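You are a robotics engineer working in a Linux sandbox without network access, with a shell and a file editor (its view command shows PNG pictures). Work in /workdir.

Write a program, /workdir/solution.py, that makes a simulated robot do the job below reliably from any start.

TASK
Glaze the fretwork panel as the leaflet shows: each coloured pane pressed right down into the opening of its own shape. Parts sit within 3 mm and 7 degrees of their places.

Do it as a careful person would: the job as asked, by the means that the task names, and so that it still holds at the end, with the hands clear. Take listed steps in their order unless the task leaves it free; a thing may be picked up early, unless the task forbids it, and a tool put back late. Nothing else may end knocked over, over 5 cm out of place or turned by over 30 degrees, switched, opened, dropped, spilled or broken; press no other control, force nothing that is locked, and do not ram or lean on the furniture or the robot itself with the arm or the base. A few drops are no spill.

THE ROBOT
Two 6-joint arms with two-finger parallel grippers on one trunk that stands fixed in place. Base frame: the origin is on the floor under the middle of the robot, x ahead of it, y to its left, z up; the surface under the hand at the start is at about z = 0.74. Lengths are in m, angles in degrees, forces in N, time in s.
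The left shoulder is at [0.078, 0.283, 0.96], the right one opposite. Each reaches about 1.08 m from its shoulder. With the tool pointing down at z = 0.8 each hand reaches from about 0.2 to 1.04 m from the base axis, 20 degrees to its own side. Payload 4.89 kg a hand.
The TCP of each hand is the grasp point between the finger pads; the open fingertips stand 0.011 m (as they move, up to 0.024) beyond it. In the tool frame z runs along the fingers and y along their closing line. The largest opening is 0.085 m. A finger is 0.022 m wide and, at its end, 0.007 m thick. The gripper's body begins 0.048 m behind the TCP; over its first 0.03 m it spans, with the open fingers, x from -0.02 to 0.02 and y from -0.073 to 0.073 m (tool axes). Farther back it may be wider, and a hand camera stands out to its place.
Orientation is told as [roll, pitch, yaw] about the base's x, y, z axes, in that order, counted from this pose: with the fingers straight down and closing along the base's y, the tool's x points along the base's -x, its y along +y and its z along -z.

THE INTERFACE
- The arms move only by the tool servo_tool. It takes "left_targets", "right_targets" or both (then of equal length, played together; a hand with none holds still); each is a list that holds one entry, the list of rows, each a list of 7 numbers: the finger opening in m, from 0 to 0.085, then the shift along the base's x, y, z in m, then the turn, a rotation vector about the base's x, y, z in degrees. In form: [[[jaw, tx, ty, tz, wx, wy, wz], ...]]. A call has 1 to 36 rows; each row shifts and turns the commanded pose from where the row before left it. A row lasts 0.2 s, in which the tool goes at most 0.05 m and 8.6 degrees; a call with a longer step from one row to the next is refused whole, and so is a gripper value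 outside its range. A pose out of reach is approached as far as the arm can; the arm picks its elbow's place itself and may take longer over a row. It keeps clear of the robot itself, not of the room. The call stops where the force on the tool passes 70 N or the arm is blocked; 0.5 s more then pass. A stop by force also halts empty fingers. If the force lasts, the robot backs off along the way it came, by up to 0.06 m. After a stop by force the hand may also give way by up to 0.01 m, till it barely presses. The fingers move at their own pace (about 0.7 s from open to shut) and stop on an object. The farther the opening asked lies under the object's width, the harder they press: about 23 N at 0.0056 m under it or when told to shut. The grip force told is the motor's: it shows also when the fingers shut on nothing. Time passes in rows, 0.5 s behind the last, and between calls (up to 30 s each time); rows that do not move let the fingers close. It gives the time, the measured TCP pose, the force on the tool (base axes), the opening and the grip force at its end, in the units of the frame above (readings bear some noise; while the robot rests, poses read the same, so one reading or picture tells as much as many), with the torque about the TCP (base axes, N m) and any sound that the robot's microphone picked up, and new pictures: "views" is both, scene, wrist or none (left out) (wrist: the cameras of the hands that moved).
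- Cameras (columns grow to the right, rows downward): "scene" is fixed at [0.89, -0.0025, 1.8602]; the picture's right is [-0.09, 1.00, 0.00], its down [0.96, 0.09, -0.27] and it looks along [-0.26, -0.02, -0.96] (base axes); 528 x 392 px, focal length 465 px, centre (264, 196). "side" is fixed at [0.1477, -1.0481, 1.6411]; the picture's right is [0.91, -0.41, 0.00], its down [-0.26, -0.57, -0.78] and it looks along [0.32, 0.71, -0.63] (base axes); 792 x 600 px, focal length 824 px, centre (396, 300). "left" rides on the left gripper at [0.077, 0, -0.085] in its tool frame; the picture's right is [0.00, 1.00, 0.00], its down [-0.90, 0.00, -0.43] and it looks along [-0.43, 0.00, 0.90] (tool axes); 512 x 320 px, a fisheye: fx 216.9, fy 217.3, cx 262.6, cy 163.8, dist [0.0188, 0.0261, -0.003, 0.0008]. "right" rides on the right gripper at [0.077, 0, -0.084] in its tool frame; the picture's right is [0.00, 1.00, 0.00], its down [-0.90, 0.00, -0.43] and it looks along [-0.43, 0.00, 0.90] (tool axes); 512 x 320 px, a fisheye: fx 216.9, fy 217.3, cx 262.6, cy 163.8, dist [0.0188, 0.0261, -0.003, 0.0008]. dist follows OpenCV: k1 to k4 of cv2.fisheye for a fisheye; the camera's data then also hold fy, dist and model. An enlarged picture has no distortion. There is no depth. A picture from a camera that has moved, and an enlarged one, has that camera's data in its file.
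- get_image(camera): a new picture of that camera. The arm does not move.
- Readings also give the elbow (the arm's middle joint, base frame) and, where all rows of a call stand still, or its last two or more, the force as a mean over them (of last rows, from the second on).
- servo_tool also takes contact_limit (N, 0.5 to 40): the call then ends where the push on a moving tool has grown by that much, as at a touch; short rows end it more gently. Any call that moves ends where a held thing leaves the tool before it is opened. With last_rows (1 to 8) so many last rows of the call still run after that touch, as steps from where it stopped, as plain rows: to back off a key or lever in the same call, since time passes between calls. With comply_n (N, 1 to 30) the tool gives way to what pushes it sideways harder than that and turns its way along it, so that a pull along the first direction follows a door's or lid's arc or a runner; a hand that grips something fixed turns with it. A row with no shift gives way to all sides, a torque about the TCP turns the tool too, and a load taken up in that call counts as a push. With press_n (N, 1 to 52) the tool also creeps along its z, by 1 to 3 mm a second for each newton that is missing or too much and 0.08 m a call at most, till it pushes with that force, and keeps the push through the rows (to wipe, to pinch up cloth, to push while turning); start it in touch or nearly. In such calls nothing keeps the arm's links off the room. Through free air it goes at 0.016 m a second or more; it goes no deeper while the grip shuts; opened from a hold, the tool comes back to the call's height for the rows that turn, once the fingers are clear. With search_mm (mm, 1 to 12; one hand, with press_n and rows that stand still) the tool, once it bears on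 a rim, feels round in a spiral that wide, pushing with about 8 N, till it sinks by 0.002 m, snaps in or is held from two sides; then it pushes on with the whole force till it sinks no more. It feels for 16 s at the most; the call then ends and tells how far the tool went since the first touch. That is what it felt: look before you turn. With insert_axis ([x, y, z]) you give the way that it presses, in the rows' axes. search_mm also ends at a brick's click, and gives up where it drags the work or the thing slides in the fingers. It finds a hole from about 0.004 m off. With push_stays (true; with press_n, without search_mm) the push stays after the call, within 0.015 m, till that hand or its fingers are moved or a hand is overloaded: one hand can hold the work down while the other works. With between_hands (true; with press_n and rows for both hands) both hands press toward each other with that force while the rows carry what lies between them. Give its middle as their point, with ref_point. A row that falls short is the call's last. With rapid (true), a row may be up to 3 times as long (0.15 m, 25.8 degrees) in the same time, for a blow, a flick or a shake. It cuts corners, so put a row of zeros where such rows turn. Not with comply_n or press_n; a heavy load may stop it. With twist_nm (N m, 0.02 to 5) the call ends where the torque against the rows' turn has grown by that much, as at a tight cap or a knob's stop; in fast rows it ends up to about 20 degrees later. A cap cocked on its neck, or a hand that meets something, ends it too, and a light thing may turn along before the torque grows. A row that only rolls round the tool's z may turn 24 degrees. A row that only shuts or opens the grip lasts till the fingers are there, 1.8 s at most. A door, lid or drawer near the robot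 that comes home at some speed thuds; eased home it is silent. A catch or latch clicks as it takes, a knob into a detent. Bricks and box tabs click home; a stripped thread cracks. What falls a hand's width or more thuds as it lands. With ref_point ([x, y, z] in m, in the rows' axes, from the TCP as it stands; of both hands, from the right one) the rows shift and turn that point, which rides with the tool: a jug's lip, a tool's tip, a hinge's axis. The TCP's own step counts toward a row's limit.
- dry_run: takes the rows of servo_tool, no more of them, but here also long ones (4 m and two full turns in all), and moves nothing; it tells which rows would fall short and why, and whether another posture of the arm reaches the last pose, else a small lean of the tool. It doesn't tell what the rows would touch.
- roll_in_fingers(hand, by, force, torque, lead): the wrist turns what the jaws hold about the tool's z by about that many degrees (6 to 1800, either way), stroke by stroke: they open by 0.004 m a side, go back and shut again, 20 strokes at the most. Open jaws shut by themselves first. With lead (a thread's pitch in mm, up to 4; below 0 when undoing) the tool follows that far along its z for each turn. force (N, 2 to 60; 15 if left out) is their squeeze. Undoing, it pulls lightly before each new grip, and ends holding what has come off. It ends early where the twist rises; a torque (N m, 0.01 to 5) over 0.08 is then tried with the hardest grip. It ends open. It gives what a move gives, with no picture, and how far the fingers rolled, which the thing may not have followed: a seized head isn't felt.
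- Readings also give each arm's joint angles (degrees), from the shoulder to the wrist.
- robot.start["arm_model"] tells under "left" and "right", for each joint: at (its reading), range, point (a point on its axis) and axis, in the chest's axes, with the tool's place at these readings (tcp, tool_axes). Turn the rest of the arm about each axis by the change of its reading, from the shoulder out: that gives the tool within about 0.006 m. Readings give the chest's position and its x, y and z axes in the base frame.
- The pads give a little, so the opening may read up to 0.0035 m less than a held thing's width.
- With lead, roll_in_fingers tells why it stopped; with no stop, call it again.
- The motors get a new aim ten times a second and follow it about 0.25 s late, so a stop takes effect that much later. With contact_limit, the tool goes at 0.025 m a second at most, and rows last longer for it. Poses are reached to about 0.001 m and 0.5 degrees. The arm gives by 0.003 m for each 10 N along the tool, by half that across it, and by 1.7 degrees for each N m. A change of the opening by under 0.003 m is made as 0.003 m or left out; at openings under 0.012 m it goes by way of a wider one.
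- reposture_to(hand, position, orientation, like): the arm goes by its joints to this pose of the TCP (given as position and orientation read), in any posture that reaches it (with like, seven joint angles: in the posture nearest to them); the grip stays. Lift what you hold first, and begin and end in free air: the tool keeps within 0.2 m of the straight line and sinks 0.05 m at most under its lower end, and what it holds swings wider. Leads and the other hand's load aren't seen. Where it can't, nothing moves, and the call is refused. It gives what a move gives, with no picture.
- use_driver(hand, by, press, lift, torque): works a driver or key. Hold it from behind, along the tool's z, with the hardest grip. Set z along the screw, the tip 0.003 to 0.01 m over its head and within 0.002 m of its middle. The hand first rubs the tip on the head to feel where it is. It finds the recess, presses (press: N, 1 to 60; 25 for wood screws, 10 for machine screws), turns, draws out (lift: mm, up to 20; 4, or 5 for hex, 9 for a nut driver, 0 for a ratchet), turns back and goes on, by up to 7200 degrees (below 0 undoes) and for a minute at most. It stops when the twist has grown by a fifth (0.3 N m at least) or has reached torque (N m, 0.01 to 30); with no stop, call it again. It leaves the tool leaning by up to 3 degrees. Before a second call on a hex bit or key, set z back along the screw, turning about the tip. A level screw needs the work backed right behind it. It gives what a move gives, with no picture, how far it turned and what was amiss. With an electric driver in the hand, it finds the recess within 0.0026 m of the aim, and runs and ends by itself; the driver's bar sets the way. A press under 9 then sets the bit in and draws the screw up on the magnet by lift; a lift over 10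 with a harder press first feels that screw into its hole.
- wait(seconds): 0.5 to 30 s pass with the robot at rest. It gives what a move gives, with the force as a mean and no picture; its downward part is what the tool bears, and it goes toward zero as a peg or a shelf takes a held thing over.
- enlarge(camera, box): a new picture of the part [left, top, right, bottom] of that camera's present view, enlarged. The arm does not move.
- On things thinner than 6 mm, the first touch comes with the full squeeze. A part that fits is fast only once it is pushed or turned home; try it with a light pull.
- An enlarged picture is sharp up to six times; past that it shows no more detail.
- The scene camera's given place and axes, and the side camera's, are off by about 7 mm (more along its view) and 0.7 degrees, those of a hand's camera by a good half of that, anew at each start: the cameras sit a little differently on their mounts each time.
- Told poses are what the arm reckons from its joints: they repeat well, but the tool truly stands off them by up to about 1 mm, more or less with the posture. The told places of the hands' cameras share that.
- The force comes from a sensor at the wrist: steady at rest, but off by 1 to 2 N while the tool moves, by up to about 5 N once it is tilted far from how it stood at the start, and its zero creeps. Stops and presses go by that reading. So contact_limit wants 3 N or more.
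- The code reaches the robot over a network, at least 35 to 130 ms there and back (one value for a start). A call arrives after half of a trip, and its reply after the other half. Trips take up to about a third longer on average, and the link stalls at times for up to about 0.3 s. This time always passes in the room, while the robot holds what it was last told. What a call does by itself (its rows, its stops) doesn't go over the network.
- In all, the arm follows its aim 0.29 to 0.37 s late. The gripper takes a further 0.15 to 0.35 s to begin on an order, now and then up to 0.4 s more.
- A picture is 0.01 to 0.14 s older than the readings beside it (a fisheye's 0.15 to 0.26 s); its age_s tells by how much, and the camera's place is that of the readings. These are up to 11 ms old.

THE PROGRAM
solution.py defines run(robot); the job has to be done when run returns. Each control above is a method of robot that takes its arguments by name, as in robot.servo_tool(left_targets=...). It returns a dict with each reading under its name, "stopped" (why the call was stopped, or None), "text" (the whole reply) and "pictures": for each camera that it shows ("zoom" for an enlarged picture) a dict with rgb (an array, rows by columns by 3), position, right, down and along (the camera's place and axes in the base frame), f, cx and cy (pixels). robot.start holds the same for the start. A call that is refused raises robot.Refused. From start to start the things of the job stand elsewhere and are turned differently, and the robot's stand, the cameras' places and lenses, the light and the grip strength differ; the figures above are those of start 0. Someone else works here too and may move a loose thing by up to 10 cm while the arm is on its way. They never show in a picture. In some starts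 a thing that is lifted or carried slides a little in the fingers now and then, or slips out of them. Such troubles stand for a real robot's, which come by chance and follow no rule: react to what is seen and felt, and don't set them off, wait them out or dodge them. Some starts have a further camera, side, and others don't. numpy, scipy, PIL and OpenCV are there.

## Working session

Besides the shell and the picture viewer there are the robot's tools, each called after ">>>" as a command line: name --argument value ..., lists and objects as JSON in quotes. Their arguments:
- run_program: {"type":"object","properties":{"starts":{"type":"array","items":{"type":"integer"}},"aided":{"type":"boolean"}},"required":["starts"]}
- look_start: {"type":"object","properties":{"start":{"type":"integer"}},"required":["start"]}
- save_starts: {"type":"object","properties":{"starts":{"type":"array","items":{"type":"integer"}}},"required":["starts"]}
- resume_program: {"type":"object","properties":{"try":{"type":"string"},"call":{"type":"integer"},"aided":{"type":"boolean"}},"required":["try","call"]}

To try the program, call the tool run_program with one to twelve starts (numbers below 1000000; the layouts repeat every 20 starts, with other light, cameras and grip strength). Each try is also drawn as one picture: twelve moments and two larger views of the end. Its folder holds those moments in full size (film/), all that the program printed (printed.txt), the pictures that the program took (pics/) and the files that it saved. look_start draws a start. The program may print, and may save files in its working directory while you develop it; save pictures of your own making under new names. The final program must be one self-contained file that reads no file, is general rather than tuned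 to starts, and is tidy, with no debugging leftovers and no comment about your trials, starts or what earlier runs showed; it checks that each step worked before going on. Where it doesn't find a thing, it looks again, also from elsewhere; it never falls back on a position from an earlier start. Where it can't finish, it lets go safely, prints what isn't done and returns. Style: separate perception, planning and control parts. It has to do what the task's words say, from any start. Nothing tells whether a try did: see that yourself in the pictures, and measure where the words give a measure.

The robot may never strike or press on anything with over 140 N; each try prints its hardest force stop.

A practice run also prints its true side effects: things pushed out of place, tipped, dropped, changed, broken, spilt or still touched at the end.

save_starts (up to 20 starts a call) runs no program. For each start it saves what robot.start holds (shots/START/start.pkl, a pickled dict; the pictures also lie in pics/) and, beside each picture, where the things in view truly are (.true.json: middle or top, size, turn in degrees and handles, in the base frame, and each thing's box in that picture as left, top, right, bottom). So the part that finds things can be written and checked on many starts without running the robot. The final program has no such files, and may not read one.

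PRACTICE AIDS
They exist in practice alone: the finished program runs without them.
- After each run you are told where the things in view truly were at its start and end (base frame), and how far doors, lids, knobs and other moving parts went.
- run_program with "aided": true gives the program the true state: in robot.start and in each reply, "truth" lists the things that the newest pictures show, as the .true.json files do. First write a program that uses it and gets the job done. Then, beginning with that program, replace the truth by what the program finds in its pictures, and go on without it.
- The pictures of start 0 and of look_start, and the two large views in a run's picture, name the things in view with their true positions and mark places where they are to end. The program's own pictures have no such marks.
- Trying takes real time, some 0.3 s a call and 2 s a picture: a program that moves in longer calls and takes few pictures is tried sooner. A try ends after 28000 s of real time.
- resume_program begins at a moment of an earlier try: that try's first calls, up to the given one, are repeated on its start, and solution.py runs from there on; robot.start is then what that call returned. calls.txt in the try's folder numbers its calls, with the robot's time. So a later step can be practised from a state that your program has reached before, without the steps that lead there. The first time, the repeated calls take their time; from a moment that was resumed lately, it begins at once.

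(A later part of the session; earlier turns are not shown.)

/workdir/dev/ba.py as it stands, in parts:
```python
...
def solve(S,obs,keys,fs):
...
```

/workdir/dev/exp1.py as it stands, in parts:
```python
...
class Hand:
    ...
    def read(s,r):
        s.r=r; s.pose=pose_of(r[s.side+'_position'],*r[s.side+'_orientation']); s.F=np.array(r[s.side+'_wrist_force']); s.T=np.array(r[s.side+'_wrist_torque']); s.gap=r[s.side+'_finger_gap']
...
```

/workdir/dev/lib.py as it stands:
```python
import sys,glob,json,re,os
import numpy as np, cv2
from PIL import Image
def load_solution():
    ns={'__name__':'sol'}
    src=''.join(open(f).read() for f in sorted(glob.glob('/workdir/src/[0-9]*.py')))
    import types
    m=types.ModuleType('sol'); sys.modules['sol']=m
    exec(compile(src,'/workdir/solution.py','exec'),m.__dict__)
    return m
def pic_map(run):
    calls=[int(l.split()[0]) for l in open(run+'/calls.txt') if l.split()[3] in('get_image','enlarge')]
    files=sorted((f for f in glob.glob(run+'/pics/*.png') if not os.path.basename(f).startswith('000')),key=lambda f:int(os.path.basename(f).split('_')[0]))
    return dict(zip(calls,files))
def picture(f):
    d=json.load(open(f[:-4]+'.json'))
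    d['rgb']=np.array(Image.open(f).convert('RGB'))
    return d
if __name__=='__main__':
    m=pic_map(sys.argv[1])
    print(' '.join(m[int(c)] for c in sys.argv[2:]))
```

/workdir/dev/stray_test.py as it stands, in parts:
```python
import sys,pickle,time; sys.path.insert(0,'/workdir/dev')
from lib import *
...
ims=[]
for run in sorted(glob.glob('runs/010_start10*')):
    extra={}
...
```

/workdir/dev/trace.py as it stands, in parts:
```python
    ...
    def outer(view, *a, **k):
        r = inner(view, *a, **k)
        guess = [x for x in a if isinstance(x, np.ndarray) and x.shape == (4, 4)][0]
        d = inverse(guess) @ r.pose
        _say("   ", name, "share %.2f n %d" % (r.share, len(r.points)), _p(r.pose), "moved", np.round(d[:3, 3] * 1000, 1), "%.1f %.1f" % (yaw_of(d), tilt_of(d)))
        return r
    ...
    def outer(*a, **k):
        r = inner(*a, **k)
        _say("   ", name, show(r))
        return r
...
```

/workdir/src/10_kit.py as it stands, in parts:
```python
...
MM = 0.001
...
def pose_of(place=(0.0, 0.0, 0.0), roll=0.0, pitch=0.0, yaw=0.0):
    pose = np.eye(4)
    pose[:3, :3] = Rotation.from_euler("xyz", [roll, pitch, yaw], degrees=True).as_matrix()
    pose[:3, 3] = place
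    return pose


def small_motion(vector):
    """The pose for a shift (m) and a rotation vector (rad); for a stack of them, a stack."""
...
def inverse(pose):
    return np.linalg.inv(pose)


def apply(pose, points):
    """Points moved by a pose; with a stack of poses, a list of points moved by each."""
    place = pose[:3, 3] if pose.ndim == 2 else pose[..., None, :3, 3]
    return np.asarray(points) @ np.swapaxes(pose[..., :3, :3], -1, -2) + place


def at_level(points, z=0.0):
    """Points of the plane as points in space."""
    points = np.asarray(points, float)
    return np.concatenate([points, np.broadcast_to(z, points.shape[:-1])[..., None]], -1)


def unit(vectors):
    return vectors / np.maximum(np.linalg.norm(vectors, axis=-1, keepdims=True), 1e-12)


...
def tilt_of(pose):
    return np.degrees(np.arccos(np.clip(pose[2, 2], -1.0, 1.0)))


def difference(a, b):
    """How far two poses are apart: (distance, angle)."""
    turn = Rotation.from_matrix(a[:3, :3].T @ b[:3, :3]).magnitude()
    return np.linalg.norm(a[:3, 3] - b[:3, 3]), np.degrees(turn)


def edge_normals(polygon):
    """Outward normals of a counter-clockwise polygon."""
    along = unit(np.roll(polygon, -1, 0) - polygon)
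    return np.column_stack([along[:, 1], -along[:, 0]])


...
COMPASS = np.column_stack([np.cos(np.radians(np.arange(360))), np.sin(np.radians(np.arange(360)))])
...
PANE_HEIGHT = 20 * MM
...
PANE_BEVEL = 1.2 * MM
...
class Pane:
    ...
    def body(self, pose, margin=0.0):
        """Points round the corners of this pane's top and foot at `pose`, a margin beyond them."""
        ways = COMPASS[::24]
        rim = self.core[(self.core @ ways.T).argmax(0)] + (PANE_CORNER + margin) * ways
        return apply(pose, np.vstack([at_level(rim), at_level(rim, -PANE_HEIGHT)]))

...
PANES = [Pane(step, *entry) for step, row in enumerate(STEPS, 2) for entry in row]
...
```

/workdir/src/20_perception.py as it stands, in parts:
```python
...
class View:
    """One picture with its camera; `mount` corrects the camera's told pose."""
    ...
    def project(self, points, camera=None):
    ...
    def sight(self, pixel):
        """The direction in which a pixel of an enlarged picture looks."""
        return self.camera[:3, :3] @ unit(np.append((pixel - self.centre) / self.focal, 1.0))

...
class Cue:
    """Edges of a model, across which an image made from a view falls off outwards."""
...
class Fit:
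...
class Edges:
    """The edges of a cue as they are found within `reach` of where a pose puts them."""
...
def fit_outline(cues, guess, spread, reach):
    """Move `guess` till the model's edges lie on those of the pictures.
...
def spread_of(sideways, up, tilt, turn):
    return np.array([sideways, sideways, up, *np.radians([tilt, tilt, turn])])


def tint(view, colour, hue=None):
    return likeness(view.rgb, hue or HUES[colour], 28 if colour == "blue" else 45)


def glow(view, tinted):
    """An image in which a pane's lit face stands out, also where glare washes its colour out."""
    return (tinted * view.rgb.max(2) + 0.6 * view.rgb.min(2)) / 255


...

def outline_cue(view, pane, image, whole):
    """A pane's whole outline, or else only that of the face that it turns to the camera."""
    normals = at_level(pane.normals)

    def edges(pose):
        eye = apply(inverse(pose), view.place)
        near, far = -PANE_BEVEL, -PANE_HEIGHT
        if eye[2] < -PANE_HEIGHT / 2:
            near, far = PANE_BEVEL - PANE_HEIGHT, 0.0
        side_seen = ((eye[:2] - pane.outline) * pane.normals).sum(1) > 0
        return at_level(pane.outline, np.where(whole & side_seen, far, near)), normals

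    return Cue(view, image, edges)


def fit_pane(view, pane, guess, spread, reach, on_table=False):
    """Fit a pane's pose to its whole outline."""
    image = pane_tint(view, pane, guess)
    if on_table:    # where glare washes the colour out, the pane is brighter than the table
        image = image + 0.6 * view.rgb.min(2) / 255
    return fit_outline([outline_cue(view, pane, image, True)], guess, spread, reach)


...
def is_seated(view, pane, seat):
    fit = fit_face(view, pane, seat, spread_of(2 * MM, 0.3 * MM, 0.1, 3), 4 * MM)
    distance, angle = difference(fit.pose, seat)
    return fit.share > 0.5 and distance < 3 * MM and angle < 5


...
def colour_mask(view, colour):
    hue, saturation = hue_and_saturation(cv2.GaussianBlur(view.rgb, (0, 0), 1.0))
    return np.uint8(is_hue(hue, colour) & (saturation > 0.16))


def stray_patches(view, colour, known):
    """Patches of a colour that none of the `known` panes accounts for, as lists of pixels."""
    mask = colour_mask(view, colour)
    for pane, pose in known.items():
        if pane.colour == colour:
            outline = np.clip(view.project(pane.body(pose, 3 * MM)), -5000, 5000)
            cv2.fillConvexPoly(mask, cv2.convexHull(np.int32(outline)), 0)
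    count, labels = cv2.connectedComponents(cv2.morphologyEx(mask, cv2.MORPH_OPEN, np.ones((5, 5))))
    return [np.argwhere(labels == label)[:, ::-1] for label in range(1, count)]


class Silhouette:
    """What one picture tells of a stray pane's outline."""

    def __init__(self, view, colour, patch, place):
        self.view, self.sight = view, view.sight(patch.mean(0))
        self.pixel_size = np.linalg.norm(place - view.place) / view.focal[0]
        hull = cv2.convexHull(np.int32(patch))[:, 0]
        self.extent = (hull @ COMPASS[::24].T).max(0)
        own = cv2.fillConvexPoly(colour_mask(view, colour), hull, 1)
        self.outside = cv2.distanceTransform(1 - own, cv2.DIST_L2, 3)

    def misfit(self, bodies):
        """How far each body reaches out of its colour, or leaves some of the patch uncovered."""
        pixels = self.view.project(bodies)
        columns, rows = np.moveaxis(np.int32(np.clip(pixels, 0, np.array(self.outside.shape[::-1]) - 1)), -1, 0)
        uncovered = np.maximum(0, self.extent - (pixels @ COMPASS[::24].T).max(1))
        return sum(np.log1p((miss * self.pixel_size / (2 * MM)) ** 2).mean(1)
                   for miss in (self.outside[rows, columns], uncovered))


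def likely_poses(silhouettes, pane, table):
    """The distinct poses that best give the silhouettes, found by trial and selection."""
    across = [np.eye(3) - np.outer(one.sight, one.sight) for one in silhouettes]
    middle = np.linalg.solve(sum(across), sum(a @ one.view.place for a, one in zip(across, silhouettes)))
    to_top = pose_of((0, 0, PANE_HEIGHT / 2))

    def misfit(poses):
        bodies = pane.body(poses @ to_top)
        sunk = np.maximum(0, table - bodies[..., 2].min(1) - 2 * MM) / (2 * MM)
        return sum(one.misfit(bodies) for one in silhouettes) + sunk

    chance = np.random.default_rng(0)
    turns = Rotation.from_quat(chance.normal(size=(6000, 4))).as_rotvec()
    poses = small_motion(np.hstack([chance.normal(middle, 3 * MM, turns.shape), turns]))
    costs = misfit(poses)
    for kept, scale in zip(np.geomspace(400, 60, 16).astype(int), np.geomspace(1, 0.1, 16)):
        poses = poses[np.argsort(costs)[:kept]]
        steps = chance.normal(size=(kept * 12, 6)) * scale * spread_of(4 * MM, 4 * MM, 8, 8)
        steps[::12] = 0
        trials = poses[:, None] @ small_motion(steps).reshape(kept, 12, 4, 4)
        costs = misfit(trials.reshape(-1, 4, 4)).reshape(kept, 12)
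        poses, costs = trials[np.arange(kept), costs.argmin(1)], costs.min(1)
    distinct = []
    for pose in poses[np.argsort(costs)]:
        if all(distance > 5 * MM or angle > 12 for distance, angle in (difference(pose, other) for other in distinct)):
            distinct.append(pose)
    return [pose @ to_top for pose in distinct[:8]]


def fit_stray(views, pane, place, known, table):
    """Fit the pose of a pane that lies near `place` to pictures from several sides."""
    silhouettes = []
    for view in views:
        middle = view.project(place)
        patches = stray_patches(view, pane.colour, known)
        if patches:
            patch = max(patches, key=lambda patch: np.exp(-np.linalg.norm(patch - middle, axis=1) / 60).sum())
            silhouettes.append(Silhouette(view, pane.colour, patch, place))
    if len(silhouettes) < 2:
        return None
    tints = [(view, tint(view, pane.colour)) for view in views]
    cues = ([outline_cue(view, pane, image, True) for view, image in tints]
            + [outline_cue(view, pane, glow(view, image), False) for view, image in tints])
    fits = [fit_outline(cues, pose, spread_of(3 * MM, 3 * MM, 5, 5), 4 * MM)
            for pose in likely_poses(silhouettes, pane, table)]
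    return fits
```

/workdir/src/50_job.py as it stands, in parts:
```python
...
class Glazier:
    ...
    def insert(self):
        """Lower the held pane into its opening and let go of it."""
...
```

View /tmp/a.png

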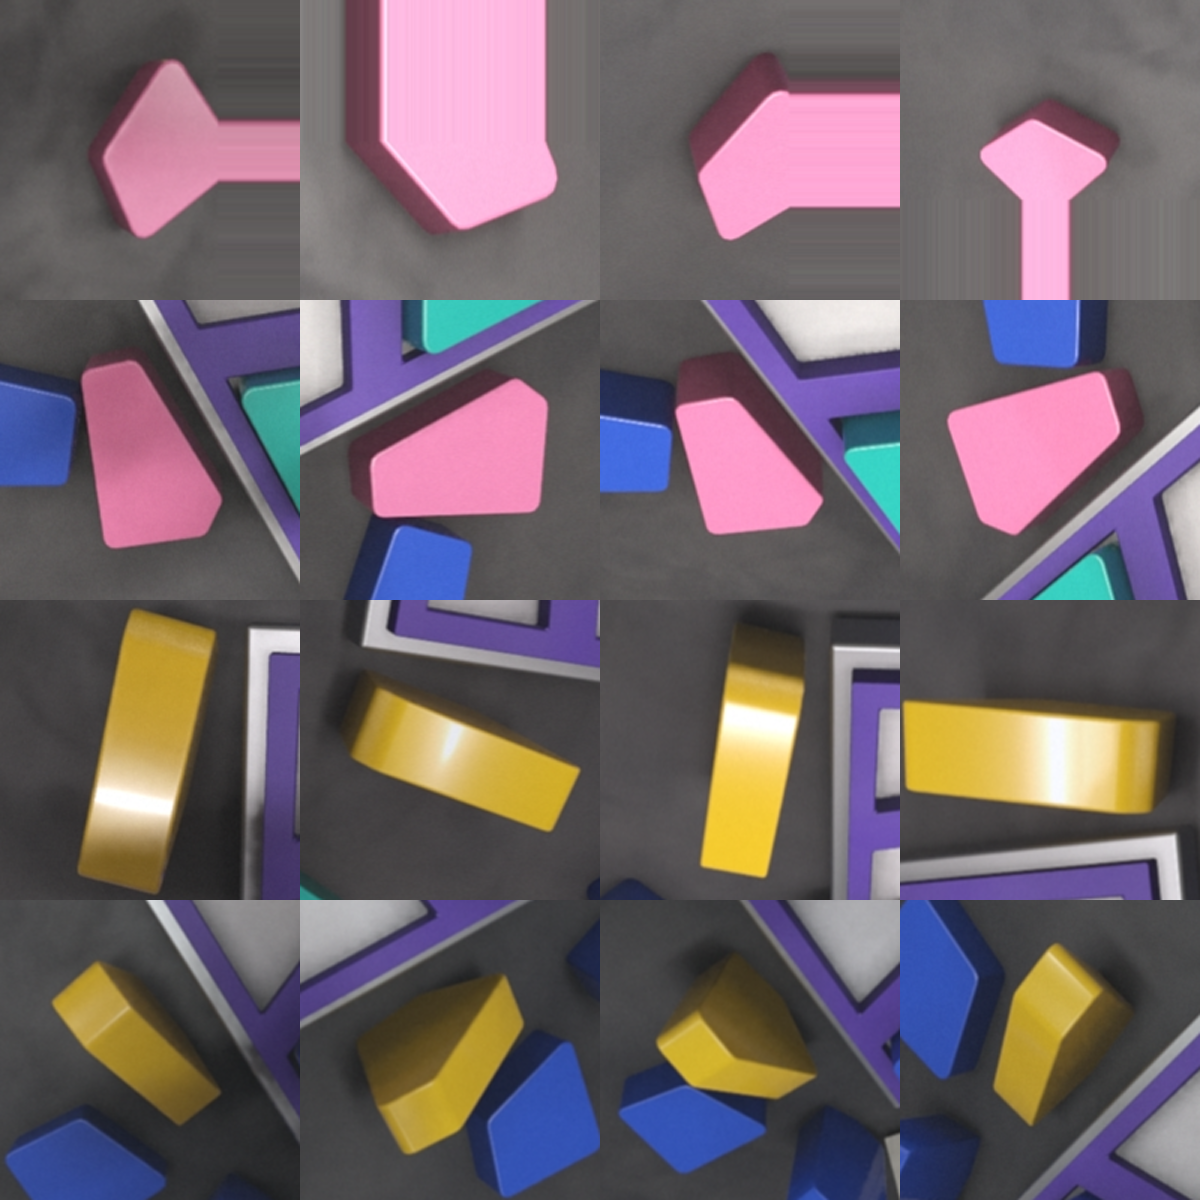

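```bash
cd /workdir; python - <<'E'
s=open('src/20_perception.py').read()
a=s.index("    tints = [(view, tint(view, pane.colour)) for view in views]")
s=s[:a]+'''    tints = [tint(view, pane.colour) for view in views]
    pairs = [[outline_cue(view, pane, image, True), outline_cue(view, pane, glow(view, image), False)]
             for view, image in zip(views, tints)]

    def refined(pose):
        fit = fit_outline(sum(pairs, []), pose, spread_of(3 * MM, 3 * MM, 5, 5), 4 * MM)
        # Each camera pose is a little off in its own way, so each picture judges by itself.
        shares = [fit_outline(pair, fit.pose, spread_of(MM, MM, 0.2, 0.2), 1.9 * MM).share for pair in pairs]
        return Fit(fit.pose, fit.points, np.mean(shares))

    return [refined(pose) for pose in likely_poses(silhouettes, pane, table)]


'''
open('src/20_perception.py','w').write(s)
E
python dev/stray_test.py
```

```text
101/drop0.pkl 4 true tilt 15 got 15 err [-4. -2. -1.] share 0.79 rank 0 other ['0.71/169', '0.70/167'] 2.5s
101/drop1.pkl 5 true tilt 21 got 21 err [-3. -2. -2.] share 0.75 rank 7 other ['0.34/140', '0.33/28'] 2.5s
101/drop2.pkl 6 true tilt 90 got 91 err [-1. -0.  0.] share 0.63 rank 0 other ['0.39/91', '0.30/92'] 1.9s
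101/drop3.pkl 7 true tilt 90 got 91 err [-5. -1. -4.] share 0.57 rank 0 other ['0.29/88', '0.19/87'] 1.6s
101/drop5.pkl 9 true tilt 26 got 27 err [ 3. -5. -0.] share 0.80 rank 5 other [] 2.2s
101/drop6.pkl 10 true tilt 0 got 0 err [-1. -4.  1.] share 0.69 rank 0 other ['0.44/180'] 1.8s
101/drop7.pkl 11 true tilt 24 got 24 err [ 4.  1. -1.] share 0.94 rank 0 other ['0.49/153'] 1.8s
101/drop8.pkl 12 true tilt 90 got 88 err [0. 1. 2.] share 0.54 rank 0 other ['0.39/92', '0.39/92'] 2.5s
101/drop10.pkl 14 true tilt 25 got 24 err [-1. -3.  1.] share 0.81 rank 0 other ['0.61/154', '0.61/154'] 2.8s
101/drop11.pkl 15 true tilt 0 got 1 err [-4. -1. -0.] share 0.97 rank 0 other ['0.67/179'] 1.9s
102/drop0.pkl 4 true tilt 0 got 1 err [-3. -1. -1.] share 0.83 rank 5 other ['0.75/179', '0.75/179'] 2.0s
102/drop1.pkl 5 true tilt 41 got 40 err [-1.  2. -1.] share 0.75 rank 3 other ['0.45/13', '0.45/12'] 2.8s
102/drop2.pkl 6 true tilt 12 got 12 err [1. 0. 1.] share 0.88 rank 1 other ['0.44/28'] 2.6s
102/drop4.pkl 8 true tilt 90 got 88 err [-1.  0.  1.] share 0.46 rank 5 other ['0.37/92', '0.37/94'] 2.6s
102/drop5.pkl 9 true tilt 180 got 35 err [-1.  5. 13.] share 0.24 rank 0 other ['0.22/100', '0.19/98'] 2.7s
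102/drop6.pkl 10 true tilt 0 got 1 err [4. 2. 0.] share 0.85 rank 0 other ['0.54/19', '0.54/19'] 2.6s
102/drop7.pkl 11 true tilt 6 got 6 err [1. 3. 1.] share 0.79 rank 0 other ['0.54/14', '0.47/46'] 2.7s
102/drop8.pkl 12 true tilt 90 got 95 err [1. 2. 1.] share 0.23 rank 2 other ['0.22/85', '0.21/96'] 1.8s
102/drop9.pkl 13 true tilt 24 got 24 err [ 2.  1. -0.] share 0.70 rank 2 other ['0.36/14', '0.36/14'] 2.7s
102/drop10.pkl 14 true tilt 20 got 20 err [-1.  0. -1.] share 0.83 rank 0 other ['0.31/22'] 2.7s
103/drop0.pkl 8 true tilt 0 got 2 err [-1.  1.  0.] share 0.63 rank 2 other ['0.22/27'] 2.5s
103/drop1.pkl 9 true tilt 34 got 35 err [-1. -4. -2.] share 0.95 rank 0 other ['0.57/145', '0.57/145'] 1.8s
103/drop2.pkl 10 true tilt 0 got 0 err [ 3. -3.  1.] share 0.72 rank 1 other ['0.51/179'] 1.5s
103/drop4.pkl 12 true tilt 180 got 180 err [1. 2. 1.] share 0.89 rank 1 other ['0.44/2', '0.44/1'] 2.2s
103/drop6.pkl 14 true tilt 13 got 13 err [-2.  1.  0.] share 0.89 rank 2 other ['0.46/27', '0.44/160'] 2.5s
```

```bash
cd /workdir; python - <<'E'
s=open('src/20_perception.py').read()
a=s.index("def outline_cue("); b=s.index("def fit_pane(")
s=s[:a]+'''def outline_cue(view, pane, image, whole):
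    """A pane's whole outline, or else only that of the face that it turns to the camera."""
    def edges(pose):
        eye = apply(inverse(pose), view.place)
        height = eye[2] + PANE_HEIGHT / 2
        # The line of sight grazes the rounded edge where its normal is `out` and `up`.
        aside = ((eye[:2] - pane.outline) * pane.normals).sum(1)
        aside = aside if whole else np.minimum(aside, -1e-9)
        out, up = np.sign(height) * unit(np.column_stack([np.full_like(aside, height), -aside])).T
        z = np.sign(up) * (PANE_HEIGHT / 2 - PANE_BEVEL) + up * PANE_BEVEL - PANE_HEIGHT / 2
        rim = pane.outline - PANE_BEVEL * (1 - out[:, None]) * pane.normals
        return at_level(rim, z), at_level(pane.normals)

    return Cue(view, image, edges)


'''+s[b:]
a=s.index("        self.outside = cv2.distanceTransform"); b=s.index("def likely_poses(")
s=s[:a]+'''        self.outside = cv2.distanceTransform(1 - own, cv2.DIST_L2, 3)
        smooth = np.uint8(np.clip(cv2.GaussianBlur(view.rgb, (0, 0), 1.5), 0, 255))
        self.off_edge = cv2.distanceTransform(255 - cv2.Canny(smooth, 12, 30), cv2.DIST_L2, 3)

    def misfit(self, bodies):
        """How far each body juts out of its colour, leaves the patch bare, or misses the edges."""
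        pixels = self.view.project(bodies)
        last = np.array(self.outside.shape[::-1]) - 1
        columns, rows = np.moveaxis(np.int32(np.clip(pixels, 0, last)), -1, 0)
        bare = np.maximum(0, self.extent - (pixels @ COMPASS[::24].T).max(1))
        top, foot = np.hsplit(self.off_edge[rows, columns], 2)

        def cost(misses):
            return np.log1p((misses * self.pixel_size / (2 * MM)) ** 2).mean(1)

        return cost(self.outside[rows, columns]) + cost(bare) + np.minimum(cost(top), cost(foot)) / 2


'''+s[b:]
open('src/20_perception.py','w').write(s)
E
python dev/stray_test.py
```

```text
101/drop0.pkl 4 true tilt 15 got 15 err [-4. -2. -2.] share 0.81 rank 2 other ['0.70/169', '0.65/162'] 2.3s
101/drop1.pkl 5 true tilt 21 got 21 err [-3. -1. -2.] share 0.75 rank 3 other ['0.34/135', '0.25/52'] 2.6s
101/drop2.pkl 6 true tilt 90 got 90 err [-0. -1.  1.] share 0.64 rank 1 other ['0.40/92', '0.32/90'] 2.1s
101/drop3.pkl 7 true tilt 90 got 91 err [-5. -2. -4.] share 0.59 rank 0 other ['0.35/89', '0.29/89'] 2.4s
101/drop5.pkl 9 true tilt 26 got 28 err [ 3. -5. -0.] share 0.80 rank 0 other [] 2.1s
101/drop6.pkl 10 true tilt 0 got 1 err [-2. -4.  0.] share 0.68 rank 0 other ['0.44/179'] 2.4s
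101/drop7.pkl 11 true tilt 24 got 24 err [ 4.  1. -1.] share 0.86 rank 4 other ['0.54/155'] 2.1s
101/drop8.pkl 12 true tilt 90 got 89 err [1. 1. 2.] share 0.55 rank 0 other ['0.41/90', '0.41/90'] 2.4s
101/drop10.pkl 14 true tilt 25 got 25 err [-1. -3.  1.] share 0.78 rank 0 other ['0.59/154', '0.39/26'] 2.2s
101/drop11.pkl 15 true tilt 0 got 2 err [-4. -1. -0.] share 0.97 rank 0 other ['0.66/178'] 1.7s
102/drop0.pkl 4 true tilt 0 got 2 err [-3. -1. -1.] share 0.80 rank 0 other ['0.76/178', '0.76/178'] 1.9s
102/drop1.pkl 5 true tilt 41 got 40 err [-1.  1. -1.] share 0.71 rank 3 other ['0.45/13', '0.44/13'] 2.8s
102/drop2.pkl 6 true tilt 12 got 12 err [1. 1. 1.] share 0.86 rank 7 other [] 2.7s
102/drop4.pkl 8 true tilt 90 got 90 err [-1.  1.  2.] share 0.46 rank 1 other ['0.44/92', '0.32/94'] 2.6s
102/drop5.pkl 9 true tilt 180 got 131 err [-7.  7. 34.] share 0.19 rank 4 other ['0.15/150', '0.12/43'] 2.8s
102/drop6.pkl 10 true tilt 0 got 2 err [ 3.  2. -0.] share 0.87 rank 0 other ['0.54/19', '0.42/45'] 2.1s
102/drop7.pkl 11 true tilt 6 got 6 err [1. 3. 1.] share 0.77 rank 2 other ['0.48/45'] 2.9s
102/drop8.pkl 12 true tilt 90 got 89 err [-0.  2.  3.] share 0.36 rank 2 other ['0.32/90', '0.25/93'] 1.6s
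102/drop9.pkl 13 true tilt 24 got 24 err [ 2.  1. -1.] share 0.72 rank 1 other ['0.27/25', '0.27/22'] 2.9s
102/drop10.pkl 14 true tilt 20 got 20 err [-1.  0. -1.] share 0.84 rank 2 other [] 2.5s
103/drop0.pkl 8 true tilt 0 got 1 err [-1.  0. -0.] share 0.65 rank 1 other ['0.32/45'] 2.6s
103/drop1.pkl 9 true tilt 34 got 35 err [-1. -4. -2.] share 0.89 rank 0 other ['0.70/145', '0.57/145'] 2.3s
103/drop2.pkl 10 true tilt 0 got 1 err [ 3. -3.  1.] share 0.73 rank 0 other ['0.51/179'] 1.5s
103/drop4.pkl 12 true tilt 180 got 179 err [1. 2. 0.] share 0.85 rank 0 other ['0.51/10', '0.44/2'] 2.2s
103/drop6.pkl 14 true tilt 13 got 14 err [-2.  1. -0.] share 0.88 rank 4 other ['0.39/15'] 2.4s
```

```bash
cd /workdir; cat > dev/t.py <<'E'
import sys,pickle; sys.path.insert(0,'/workdir/dev')
from lib import *
S=load_solution(); globals().update(vars(S))
ims=[]
for f in ('102/drop4','102/drop5','101/drop6'):
    d=pickle.load(open('runs/010_start'+f+'.pkl','rb')); pane=PANES[d['pane']]
    views=[View(p,d['mount']) for p in d['pics']]
    known={PANES[k]:T for k,T in d['known'].items()}
    t=min(d['truth'],key=lambda t:np.linalg.norm(np.array(t['centre'][:2])-d['target'][:2])+10*(t['name'].split()[0]!=pane.colour))
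    print([ (x['centre'],x['size'],x['tilt']) for x in d['truth'] if x['name']=='blue pane'],[(k,T[:3,3].round(3)) for k,T in d['known'].items() if PANES[k].colour=='blue'])
    b=max(fit_stray(views,pane,np.array(t['centre']),known,0.74),key=lambda f:f.share)
    for v in views:
        im=np.uint8(np.clip(v.rgb*1.2,0,255))[:,:,::-1].copy()
        c=v.project(np.array(t['centre']))
        cue=outline_cue(v,pane,tint(v,pane.colour),True)
        ft=fit_outline([cue],b.pose,spread_of(MM,MM,0.2,0.2),1.9*MM)
        print(f,'%.2f'%ft.share,np.round((ft.pose-b.pose)[:3,3]*1000,1),'px %.2f'%(Edges(cue,b.pose,MM).pixel_size*1000))
        for p in v.project(apply(b.pose,cue.edges(b.pose)[0][::3])): cv2.circle(im,tuple(np.int32(np.round(p))),1,(0,0,255),-1)
        ims.append(cv2.resize(cv2.getRectSubPix(im,(240,240),tuple(map(float,c))),(340,340),interpolation=cv2.INTER_CUBIC))
cv2.imwrite('/tmp/a.png',np.vstack([np.hstack(ims[i:i+4]) for i in range(0,len(ims),4)]))
E
python dev/t.py
```

```text
[([0.778, -0.368, 0.75], [0.072, 0.046, 0.02], 0), ([0.919, -0.382, 0.75], [0.048, 0.051, 0.02], 0), ([0.805, -0.042, 0.77], [0.06, 0.049, 0.02], 12)] [(9, array([ 0.92 , -0.385,  0.76 ])), (15, array([ 0.775, -0.365,  0.76 ])), (0, array([ 0.845, -0.249,  0.776]))]
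102/drop4 0.78 [-0.2  0.1  0.8] px 0.41
102/drop4 0.94 [-0.4  0.5  1. ] px 0.50
102/drop4 0.60 [2.  0.1 0.1] px 0.51
102/drop4 0.91 [-0.3 -0.1  0.5] px 0.43
[([0.778, -0.369, 0.75], [0.072, 0.046, 0.02], 0), ([0.76, -0.362, 0.77], [0.048, 0.051, 0.02], 180), ([0.805, -0.042, 0.77], [0.06, 0.049, 0.02], 12)] [(15, array([ 0.775, -0.365,  0.76 ])), (0, array([ 0.845, -0.249,  0.776]))]
102/drop5 0.44 [ 0.5  1.2 -0.4] px 0.36
102/drop5 0.20 [ 0.7 -0.9 -0.6] px 0.48
102/drop5 0.27 [ 0.6 -0.8 -0.4] px 0.49
102/drop5 0.33 [0.5 0.1 0.1] px 0.36
[([0.625, -0.164, 0.75], [0.072, 0.046, 0.02], 0), ([0.654, 0.01, 0.777], [0.048, 0.051, 0.02], 26), ([0.805, -0.114, 0.768], [0.06, 0.049, 0.02], 90)] [(15, array([ 0.622, -0.163,  0.76 ])), (0, array([ 0.756, -0.032,  0.776]))]
101/drop6 0.85 [-0.2  0.1  2. ] px 0.54
101/drop6 0.76 [-0.1  0.6  1.5] px 0.51
101/drop6 0.86 [-1.3  1.5  2.5] px 0.60
101/drop6 0.79 [-0.5  0.2  1.6] px 0.56
```

View /tmp/a.png

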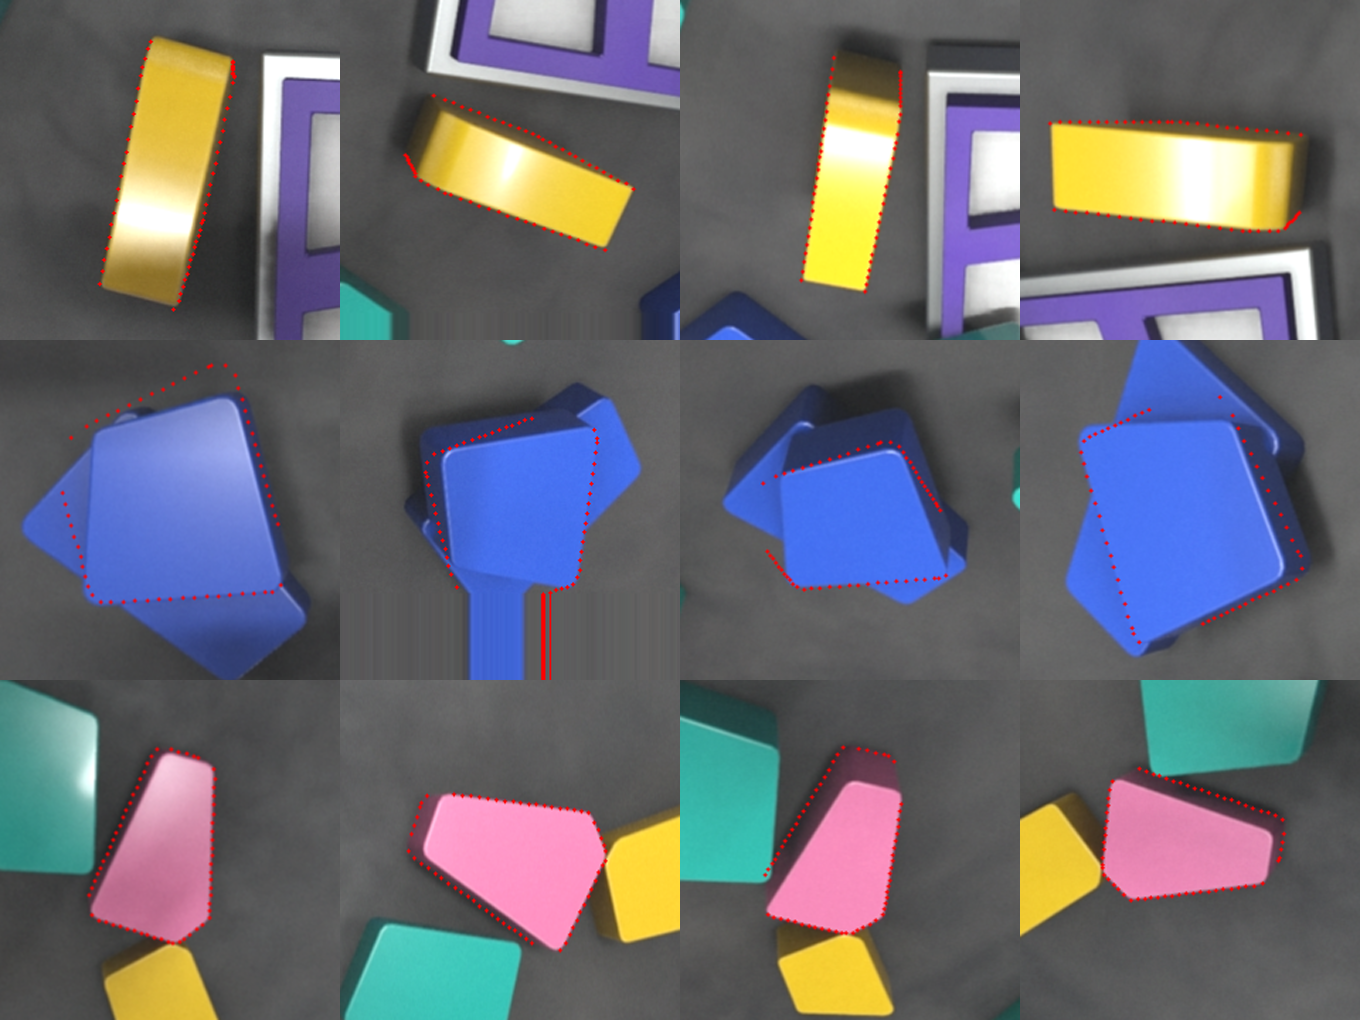

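```bash
cd /workdir; python - <<'E'
s=open('src/20_perception.py').read()
a=s.index("def outline_cue("); b=s.index("def fit_pane(")
s=s[:a]+'''def outline_cue(view, pane, image, whole):
    """A pane's whole outline, or else only that of the face that it turns upwards."""
    def edges(pose):
        eye = apply(inverse(pose), view.place)
        near, far = -PANE_BEVEL, -PANE_HEIGHT
        if eye[2] < -PANE_HEIGHT / 2:
            near, far = PANE_BEVEL - PANE_HEIGHT, 0.0
        side_seen = ((eye[:2] - pane.outline) * pane.normals).sum(1) > 0
        wanted = slice(None if whole or abs(pose[2, 2]) > 0.5 else 0)
        return at_level(pane.outline, np.where(whole & side_seen, far, near))[wanted], at_level(pane.normals)[wanted]

    return Cue(view, image, edges)


'''+s[b:]
a=s.index("def likely_poses("); b=s.index("def fit_stray(")
s=s[:a]+'''def likely_poses(silhouettes, pane, table):
    """Poses that give the silhouettes well, found by trial and selection."""
    across = [np.eye(3) - np.outer(one.sight, one.sight) for one in silhouettes]
    middle = np.linalg.solve(sum(across), sum(a @ one.view.place for a, one in zip(across, silhouettes)))
    to_top = pose_of((0, 0, PANE_HEIGHT / 2))
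    chance = np.random.default_rng(0)

    def misfit(poses):
        bodies = pane.body(poses @ to_top)
        sunk = np.maximum(0, table - bodies[..., 2].min(1) - 2 * MM) / (2 * MM)
        return sum(one.misfit(bodies) for one in silhouettes) + sunk

    # Face up, on edge and face down are tried apart, as their silhouettes are much alike.
    for tilt, scatter, wanted in ((0, 15, 3), (90, 20, 5), (180, 15, 3)):
        angles = chance.uniform(0, 360, (4000, 3))
        angles[:, 1] = chance.normal(tilt, scatter, 4000)
        turns = Rotation.from_euler("zyz", angles, degrees=True).as_rotvec()
        poses = small_motion(np.hstack([chance.normal(middle, 5 * MM, turns.shape), turns]))
        poses = poses[np.argsort(misfit(poses))]
        for kept, scale in zip(np.geomspace(200, 30, 16).astype(int), np.geomspace(1, 0.1, 16)):
            steps = chance.normal(size=(kept * 12, 6)) * scale * spread_of(4 * MM, 4 * MM, 7, 7)
            steps[::12] = 0
            trials = poses[:kept, None] @ small_motion(steps).reshape(kept, 12, 4, 4)
            costs = misfit(trials.reshape(-1, 4, 4)).reshape(kept, 12)
            poses = trials[np.arange(kept), costs.argmin(1)][np.argsort(costs.min(1))]
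        distinct = []
        for pose in poses:
            if not any(is_near(pose, other, 5 * MM, 12) for other in distinct):
                distinct.append(pose)
        yield from (pose @ to_top for pose in distinct[:wanted])


'''+s[b:]
s=s.replace('''    distance, angle = difference(fit.pose, seat)
    return fit.share > 0.5 and distance < 3 * MM and angle < 5''','''    return fit.share > 0.5 and is_near(fit.pose, seat, 3.5 * MM, 5)''')
open('src/20_perception.py','w').write(s)
s=open('src/10_kit.py').read()
s=s.replace('''def edge_normals(''','''def is_near(a, b, distance, angle):
    return np.less(difference(a, b), (distance, angle)).all()


def edge_normals(''')
open('src/10_kit.py','w').write(s)
E
python dev/stray_test.py
```

```text
101/drop0.pkl 4 true tilt 15 got 12 err [-4. -2. -1.] share 0.79 rank 2 other ['0.71/169', '0.69/164'] 2.7s
101/drop1.pkl 5 true tilt 21 got 21 err [-3. -2. -2.] share 0.75 rank 5 other ['0.43/150', '0.33/140'] 3.6s
101/drop2.pkl 6 true tilt 90 got 91 err [-1. -0.  0.] share 0.97 rank 3 other ['0.51/90', '0.23/11'] 2.9s
101/drop3.pkl 7 true tilt 90 got 91 err [-5. -1. -4.] share 0.93 rank 3 other ['0.53/88', '0.43/107'] 2.7s
101/drop5.pkl 9 true tilt 26 got 27 err [ 3. -5. -0.] share 0.79 rank 6 other ['0.47/154', '0.47/154'] 3.4s
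101/drop6.pkl 10 true tilt 0 got 0 err [-1. -4.  1.] share 0.69 rank 4 other ['0.44/180', '0.44/180'] 2.8s
101/drop7.pkl 11 true tilt 24 got 24 err [ 4.  1. -1.] share 0.94 rank 0 other ['0.55/156', '0.55/156'] 3.2s
101/drop8.pkl 12 true tilt 90 got 88 err [0. 1. 2.] share 0.81 rank 4 other ['0.67/92', '0.67/92'] 2.8s
101/drop10.pkl 14 true tilt 25 got 24 err [-1. -3.  1.] share 0.81 rank 0 other ['0.61/154', '0.43/23'] 3.0s
101/drop11.pkl 15 true tilt 0 got 1 err [-4. -1. -0.] share 0.97 rank 0 other ['0.67/179', '0.66/179'] 2.7s
102/drop0.pkl 4 true tilt 0 got 1 err [-3. -1. -1.] share 0.83 rank 4 other ['0.76/179', '0.75/179'] 2.7s
102/drop1.pkl 5 true tilt 41 got 40 err [-1.  2. -1.] share 0.75 rank 7 other ['0.44/15', '0.41/19'] 3.8s
102/drop2.pkl 6 true tilt 12 got 12 err [1. 0. 1.] share 0.88 rank 0 other ['0.43/25', '0.37/161'] 3.1s
102/drop4.pkl 8 true tilt 90 got 87 err [-1.  0.  2.] share 0.64 rank 3 other ['0.50/93', '0.41/87'] 2.9s
102/drop5.pkl 9 true tilt 180 got 146 err [-2.  4. 14.] share 0.29 rank 10 other ['0.29/35', '0.26/29'] 3.7s
102/drop6.pkl 10 true tilt 0 got 1 err [4. 2. 0.] share 0.85 rank 3 other ['0.55/179', '0.54/19'] 3.0s
102/drop7.pkl 11 true tilt 6 got 6 err [1. 3. 1.] share 0.79 rank 0 other ['0.50/175', '0.47/46'] 3.3s
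102/drop8.pkl 12 true tilt 90 got 88 err [-1.  2.  2.] share 0.63 rank 3 other ['0.57/91', '0.31/96'] 3.1s
102/drop9.pkl 13 true tilt 24 got 24 err [ 2.  1. -0.] share 0.69 rank 0 other ['0.45/23', '0.36/157'] 3.9s
102/drop10.pkl 14 true tilt 20 got 20 err [-1.  0. -1.] share 0.84 rank 4 other ['0.60/161', '0.60/161'] 3.9s
103/drop0.pkl 8 true tilt 0 got 2 err [-1.  1.  0.] share 0.63 rank 2 other ['0.32/44', '0.31/46'] 3.6s
103/drop1.pkl 9 true tilt 34 got 35 err [-1. -4. -2.] share 0.95 rank 0 other ['0.61/145', '0.61/145'] 3.7s
103/drop2.pkl 10 true tilt 0 got 0 err [ 3. -3.  1.] share 0.72 rank 2 other ['0.51/179', '0.51/179'] 3.0s
103/drop4.pkl 12 true tilt 180 got 180 err [1. 2. 1.] share 0.89 rank 2 other ['0.68/112', '0.47/61'] 2.7s
103/drop6.pkl 14 true tilt 13 got 13 err [-2.  1.  0.] share 0.88 rank 0 other ['0.62/165', '0.58/168'] 3.7s
```

```bash
cd /workdir; cat > dev/t.py <<'E'
import sys,pickle; sys.path.insert(0,'/workdir/dev')
from lib import *
S=load_solution(); globals().update(vars(S))
d=pickle.load(open('runs/010_start102/drop5.pkl','rb')); pane=PANES[d['pane']]
views=[View(p,d['mount']) for p in d['pics']]
known={PANES[k]:T for k,T in d['known'].items()}
place=np.array([0.76,-0.362,0.77])
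tints=[tint(v,'blue') for v in views]
cues=[outline_cue(v,pane,t,True) for v,t in zip(views,tints)]+[outline_cue(v,pane,glow(v,t),False) for v,t in zip(views,tints)]
fits=[fit_outline(cues,pose_of((0.76,-0.362,0.76),roll=180,yaw=y),spread_of(3*MM,3*MM,5,5),6*MM) for y in range(0,360,15)]
b=max(fits,key=lambda f:f.share); print(b.share,b.pose[:3,3],tilt_of(b.pose))
sil=[];ims=[]
for v in views:
    ps=stray_patches(v,'blue',known); m=v.project(place)
    p=max(ps,key=lambda patch: np.exp(-np.linalg.norm(patch - m, axis=1) / 60).sum())
    s=Silhouette(v,'blue',p,place); sil.append(s)
    im=np.uint8(np.clip(v.rgb,0,255))[:,:,::-1].copy(); im[p[:,1],p[:,0],1]=200; im[s.off_edge==0]=255
    for q in v.project(pane.body(b.pose)): cv2.circle(im,tuple(np.int32(q)),2,(0,0,255),-1)
    ims.append(cv2.resize(im,(400,400)))
print([s.misfit(pane.body(b.pose[None])) for s in sil])
for P in likely_poses(sil,pane,0.74): print(round(tilt_of(P)),np.round([s.misfit(pane.body(P[None]))[0] for s in sil],2))
print([np.round(s.sight,2) for s in sil])
cv2.imwrite('/tmp/a.png',np.hstack(ims))
E
python dev/t.py
```

```text
0.581140350877193 [ 0.76015034 -0.3585328   0.76013194] 179.0824010687703
[array([0.07519645]), array([0.06967211]), array([0.06004564]), array([0.07952098])]
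21 [1.33 0.61 0.32 0.35]
21 [0.95 0.94 0.46 0.29]
30 [0.74 0.96 0.59 0.79]
97 [0.82 0.65 0.88 0.35]
108 [0.87 0.5  1.21 0.19]
97 [1.28 0.52 1.17 0.09]
87 [1.31 0.48 1.18 0.09]
108 [0.95 0.76 0.69 0.75]
154 [0.97 0.89 0.29 0.79]
135 [1.4  0.75 0.73 0.83]
139 [1.1  0.77 0.98 0.92]
[array([ 0.09, -0.15, -0.99]), array([ 0.35, -0.27, -0.9 ]), array([ 0.65, -0.28, -0.71]), array([ 0.38, -0.03, -0.93])]
```

View /tmp/a.png

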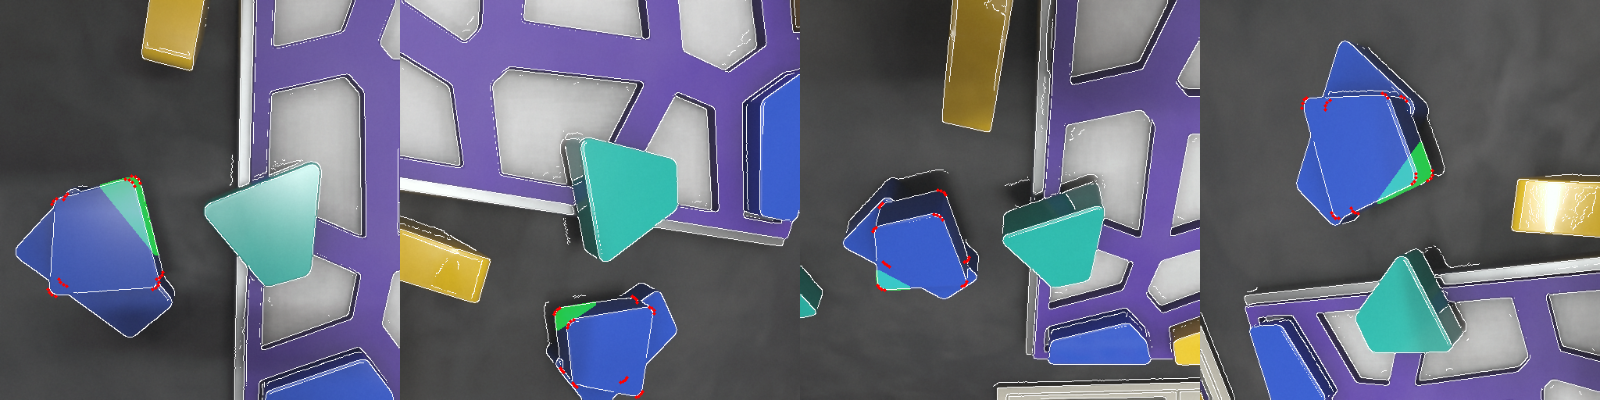

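```bash
cd /workdir; python - <<'E'
s=open('src/20_perception.py').read()
a=s.index("def stray_patches("); b=s.index("        self.pixel_size = np.linalg.norm(place")
s=s[:a]+'''def stray_patches(view, colour, known):
    """Patches of a colour that the `known` panes don't account for: (those pixels, all of the patch)."""
    mask = colour_mask(view, colour)
    count, labels = cv2.connectedComponents(mask)
    for pane, pose in known.items():
        if pane.colour == colour:
            outline = np.clip(view.project(pane.body(pose, 3 * MM)), -5000, 5000)
            cv2.fillConvexPoly(mask, cv2.convexHull(np.int32(outline)), 0)
    stray = labels * cv2.morphologyEx(mask, cv2.MORPH_OPEN, np.ones((5, 5)))
    return [tuple(np.argwhere(image == label)[:, ::-1] for image in (stray, labels))
            for label in np.unique(stray) if label]


class Silhouette:
    """What one picture tells of a stray pane's outline."""

    def __init__(self, view, colour, patch, whole, place):
        self.view, self.sights = view, [view.sight(pixels.mean(0)) for pixels in (patch, whole)]
'''+s[b:]
a=s.index("    across = [np.eye(3)"); b=s.index("    to_top = ")
s=s[:a]+'''    # Where it lies on a pane of its own colour, its middle may be anywhere between these.
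    ends = [meeting_point([(one.view.place, one.sights[k]) for one in silhouettes]) for k in (0, 1)]
'''+s[b:]
s=s.replace("chance.normal(middle, 5 * MM, turns.shape)","chance.normal(np.linspace(*ends, 4000), 5 * MM)")
s=s.replace('''def likely_poses(''','''def meeting_point(rays):
    across = [np.eye(3) - np.outer(way, way) for _, way in rays]
    return np.linalg.lstsq(sum(across), sum(a @ start for a, (start, _) in zip(across, rays)), rcond=None)[0]


def likely_poses(''')
s=s.replace("key=lambda patch: np.exp(-np.linalg.norm(patch - middle, axis=1) / 60).sum())","key=lambda patch: np.exp(-np.linalg.norm(patch[0] - middle, axis=1) / 60).sum())").replace("pane.colour, patch, place)","pane.colour, *patch, place)")
s=s.replace("    return [refined(pose) for pose in likely_poses(silhouettes, pane, table)]","    return max(map(refined, likely_poses(silhouettes, pane, table)), key=lambda fit: fit.share)")
s=s.replace('''    if len(silhouettes) < 2:
        return None''','''    if len(silhouettes) < 2:
        return Fit(pose_of(place), np.zeros((0, 3)), 0.0)''')
open('src/20_perception.py','w').write(s)
E
python dev/stray_test.py | cut -c1-85
```

```text
101/drop0.pkl 4 true tilt 15 got 15 err [-4. -2. -1.] share 0.79 rank 0 other [] 4.2s
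101/drop1.pkl 5 true tilt 21 got 21 err [-3. -2. -2.] share 0.75 rank 0 other [] 3.8s
101/drop2.pkl 6 true tilt 90 got 91 err [-1. -0.  0.] share 0.97 rank 0 other [] 3.3s
101/drop3.pkl 7 true tilt 90 got 91 err [-5. -1. -4.] share 0.93 rank 0 other [] 3.1s
101/drop5.pkl 9 true tilt 26 got 27 err [ 3. -5. -0.] share 0.79 rank 0 other [] 3.4s
101/drop6.pkl 10 true tilt 0 got 0 err [-1. -4.  1.] share 0.69 rank 0 other [] 2.5s
101/drop7.pkl 11 true tilt 24 got 24 err [ 4.  1. -1.] share 0.94 rank 0 other [] 2.9
101/drop8.pkl 12 true tilt 90 got 88 err [0. 1. 2.] share 0.81 rank 0 other [] 2.5s
101/drop10.pkl 14 true tilt 25 got 24 err [-1. -3.  1.] share 0.81 rank 0 other [] 2.
101/drop11.pkl 15 true tilt 0 got 1 err [-4. -1. -0.] share 0.97 rank 0 other [] 2.4s
102/drop0.pkl 4 true tilt 0 got 1 err [-3. -1. -1.] share 0.83 rank 0 other [] 2.0s
102/drop1.pkl 5 true tilt 41 got 40 err [-1.  2. -1.] share 0.75 rank 0 other [] 2.8s
102/drop2.pkl 6 true tilt 12 got 12 err [1. 0. 1.] share 0.88 rank 0 other [] 2.5s
102/drop4.pkl 8 true tilt 90 got 87 err [-1.  0.  2.] share 0.64 rank 0 other [] 2.0s
102/drop5.pkl 9 true tilt 180 got 179 err [0. 3. 0.] share 0.66 rank 0 other [] 2.7s
102/drop6.pkl 10 true tilt 0 got 1 err [4. 2. 0.] share 0.85 rank 0 other [] 2.4s
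102/drop7.pkl 11 true tilt 6 got 6 err [1. 3. 1.] share 0.79 rank 0 other [] 2.4s
102/drop8.pkl 12 true tilt 90 got 88 err [-1.  2.  2.] share 0.63 rank 0 other [] 1.8
102/drop9.pkl 13 true tilt 24 got 24 err [ 2.  1. -0.] share 0.70 rank 0 other [] 2.4
102/drop10.pkl 14 true tilt 20 got 20 err [-1.  0. -1.] share 0.83 rank 0 other [] 2.
103/drop0.pkl 8 true tilt 0 got 2 err [-1.  1.  0.] share 0.63 rank 0 other [] 2.2s
103/drop1.pkl 9 true tilt 34 got 35 err [-1. -4. -2.] share 0.95 rank 0 other [] 2.5s
103/drop2.pkl 10 true tilt 0 got 1 err [ 3. -3.  1.] share 0.73 rank 0 other [] 2.0s
103/drop4.pkl 12 true tilt 180 got 180 err [1. 2. 1.] share 0.89 rank 0 other [] 1.7s
103/drop6.pkl 14 true tilt 13 got 13 err [-2.  1.  0.] share 0.88 rank 0 other [] 2.2
```

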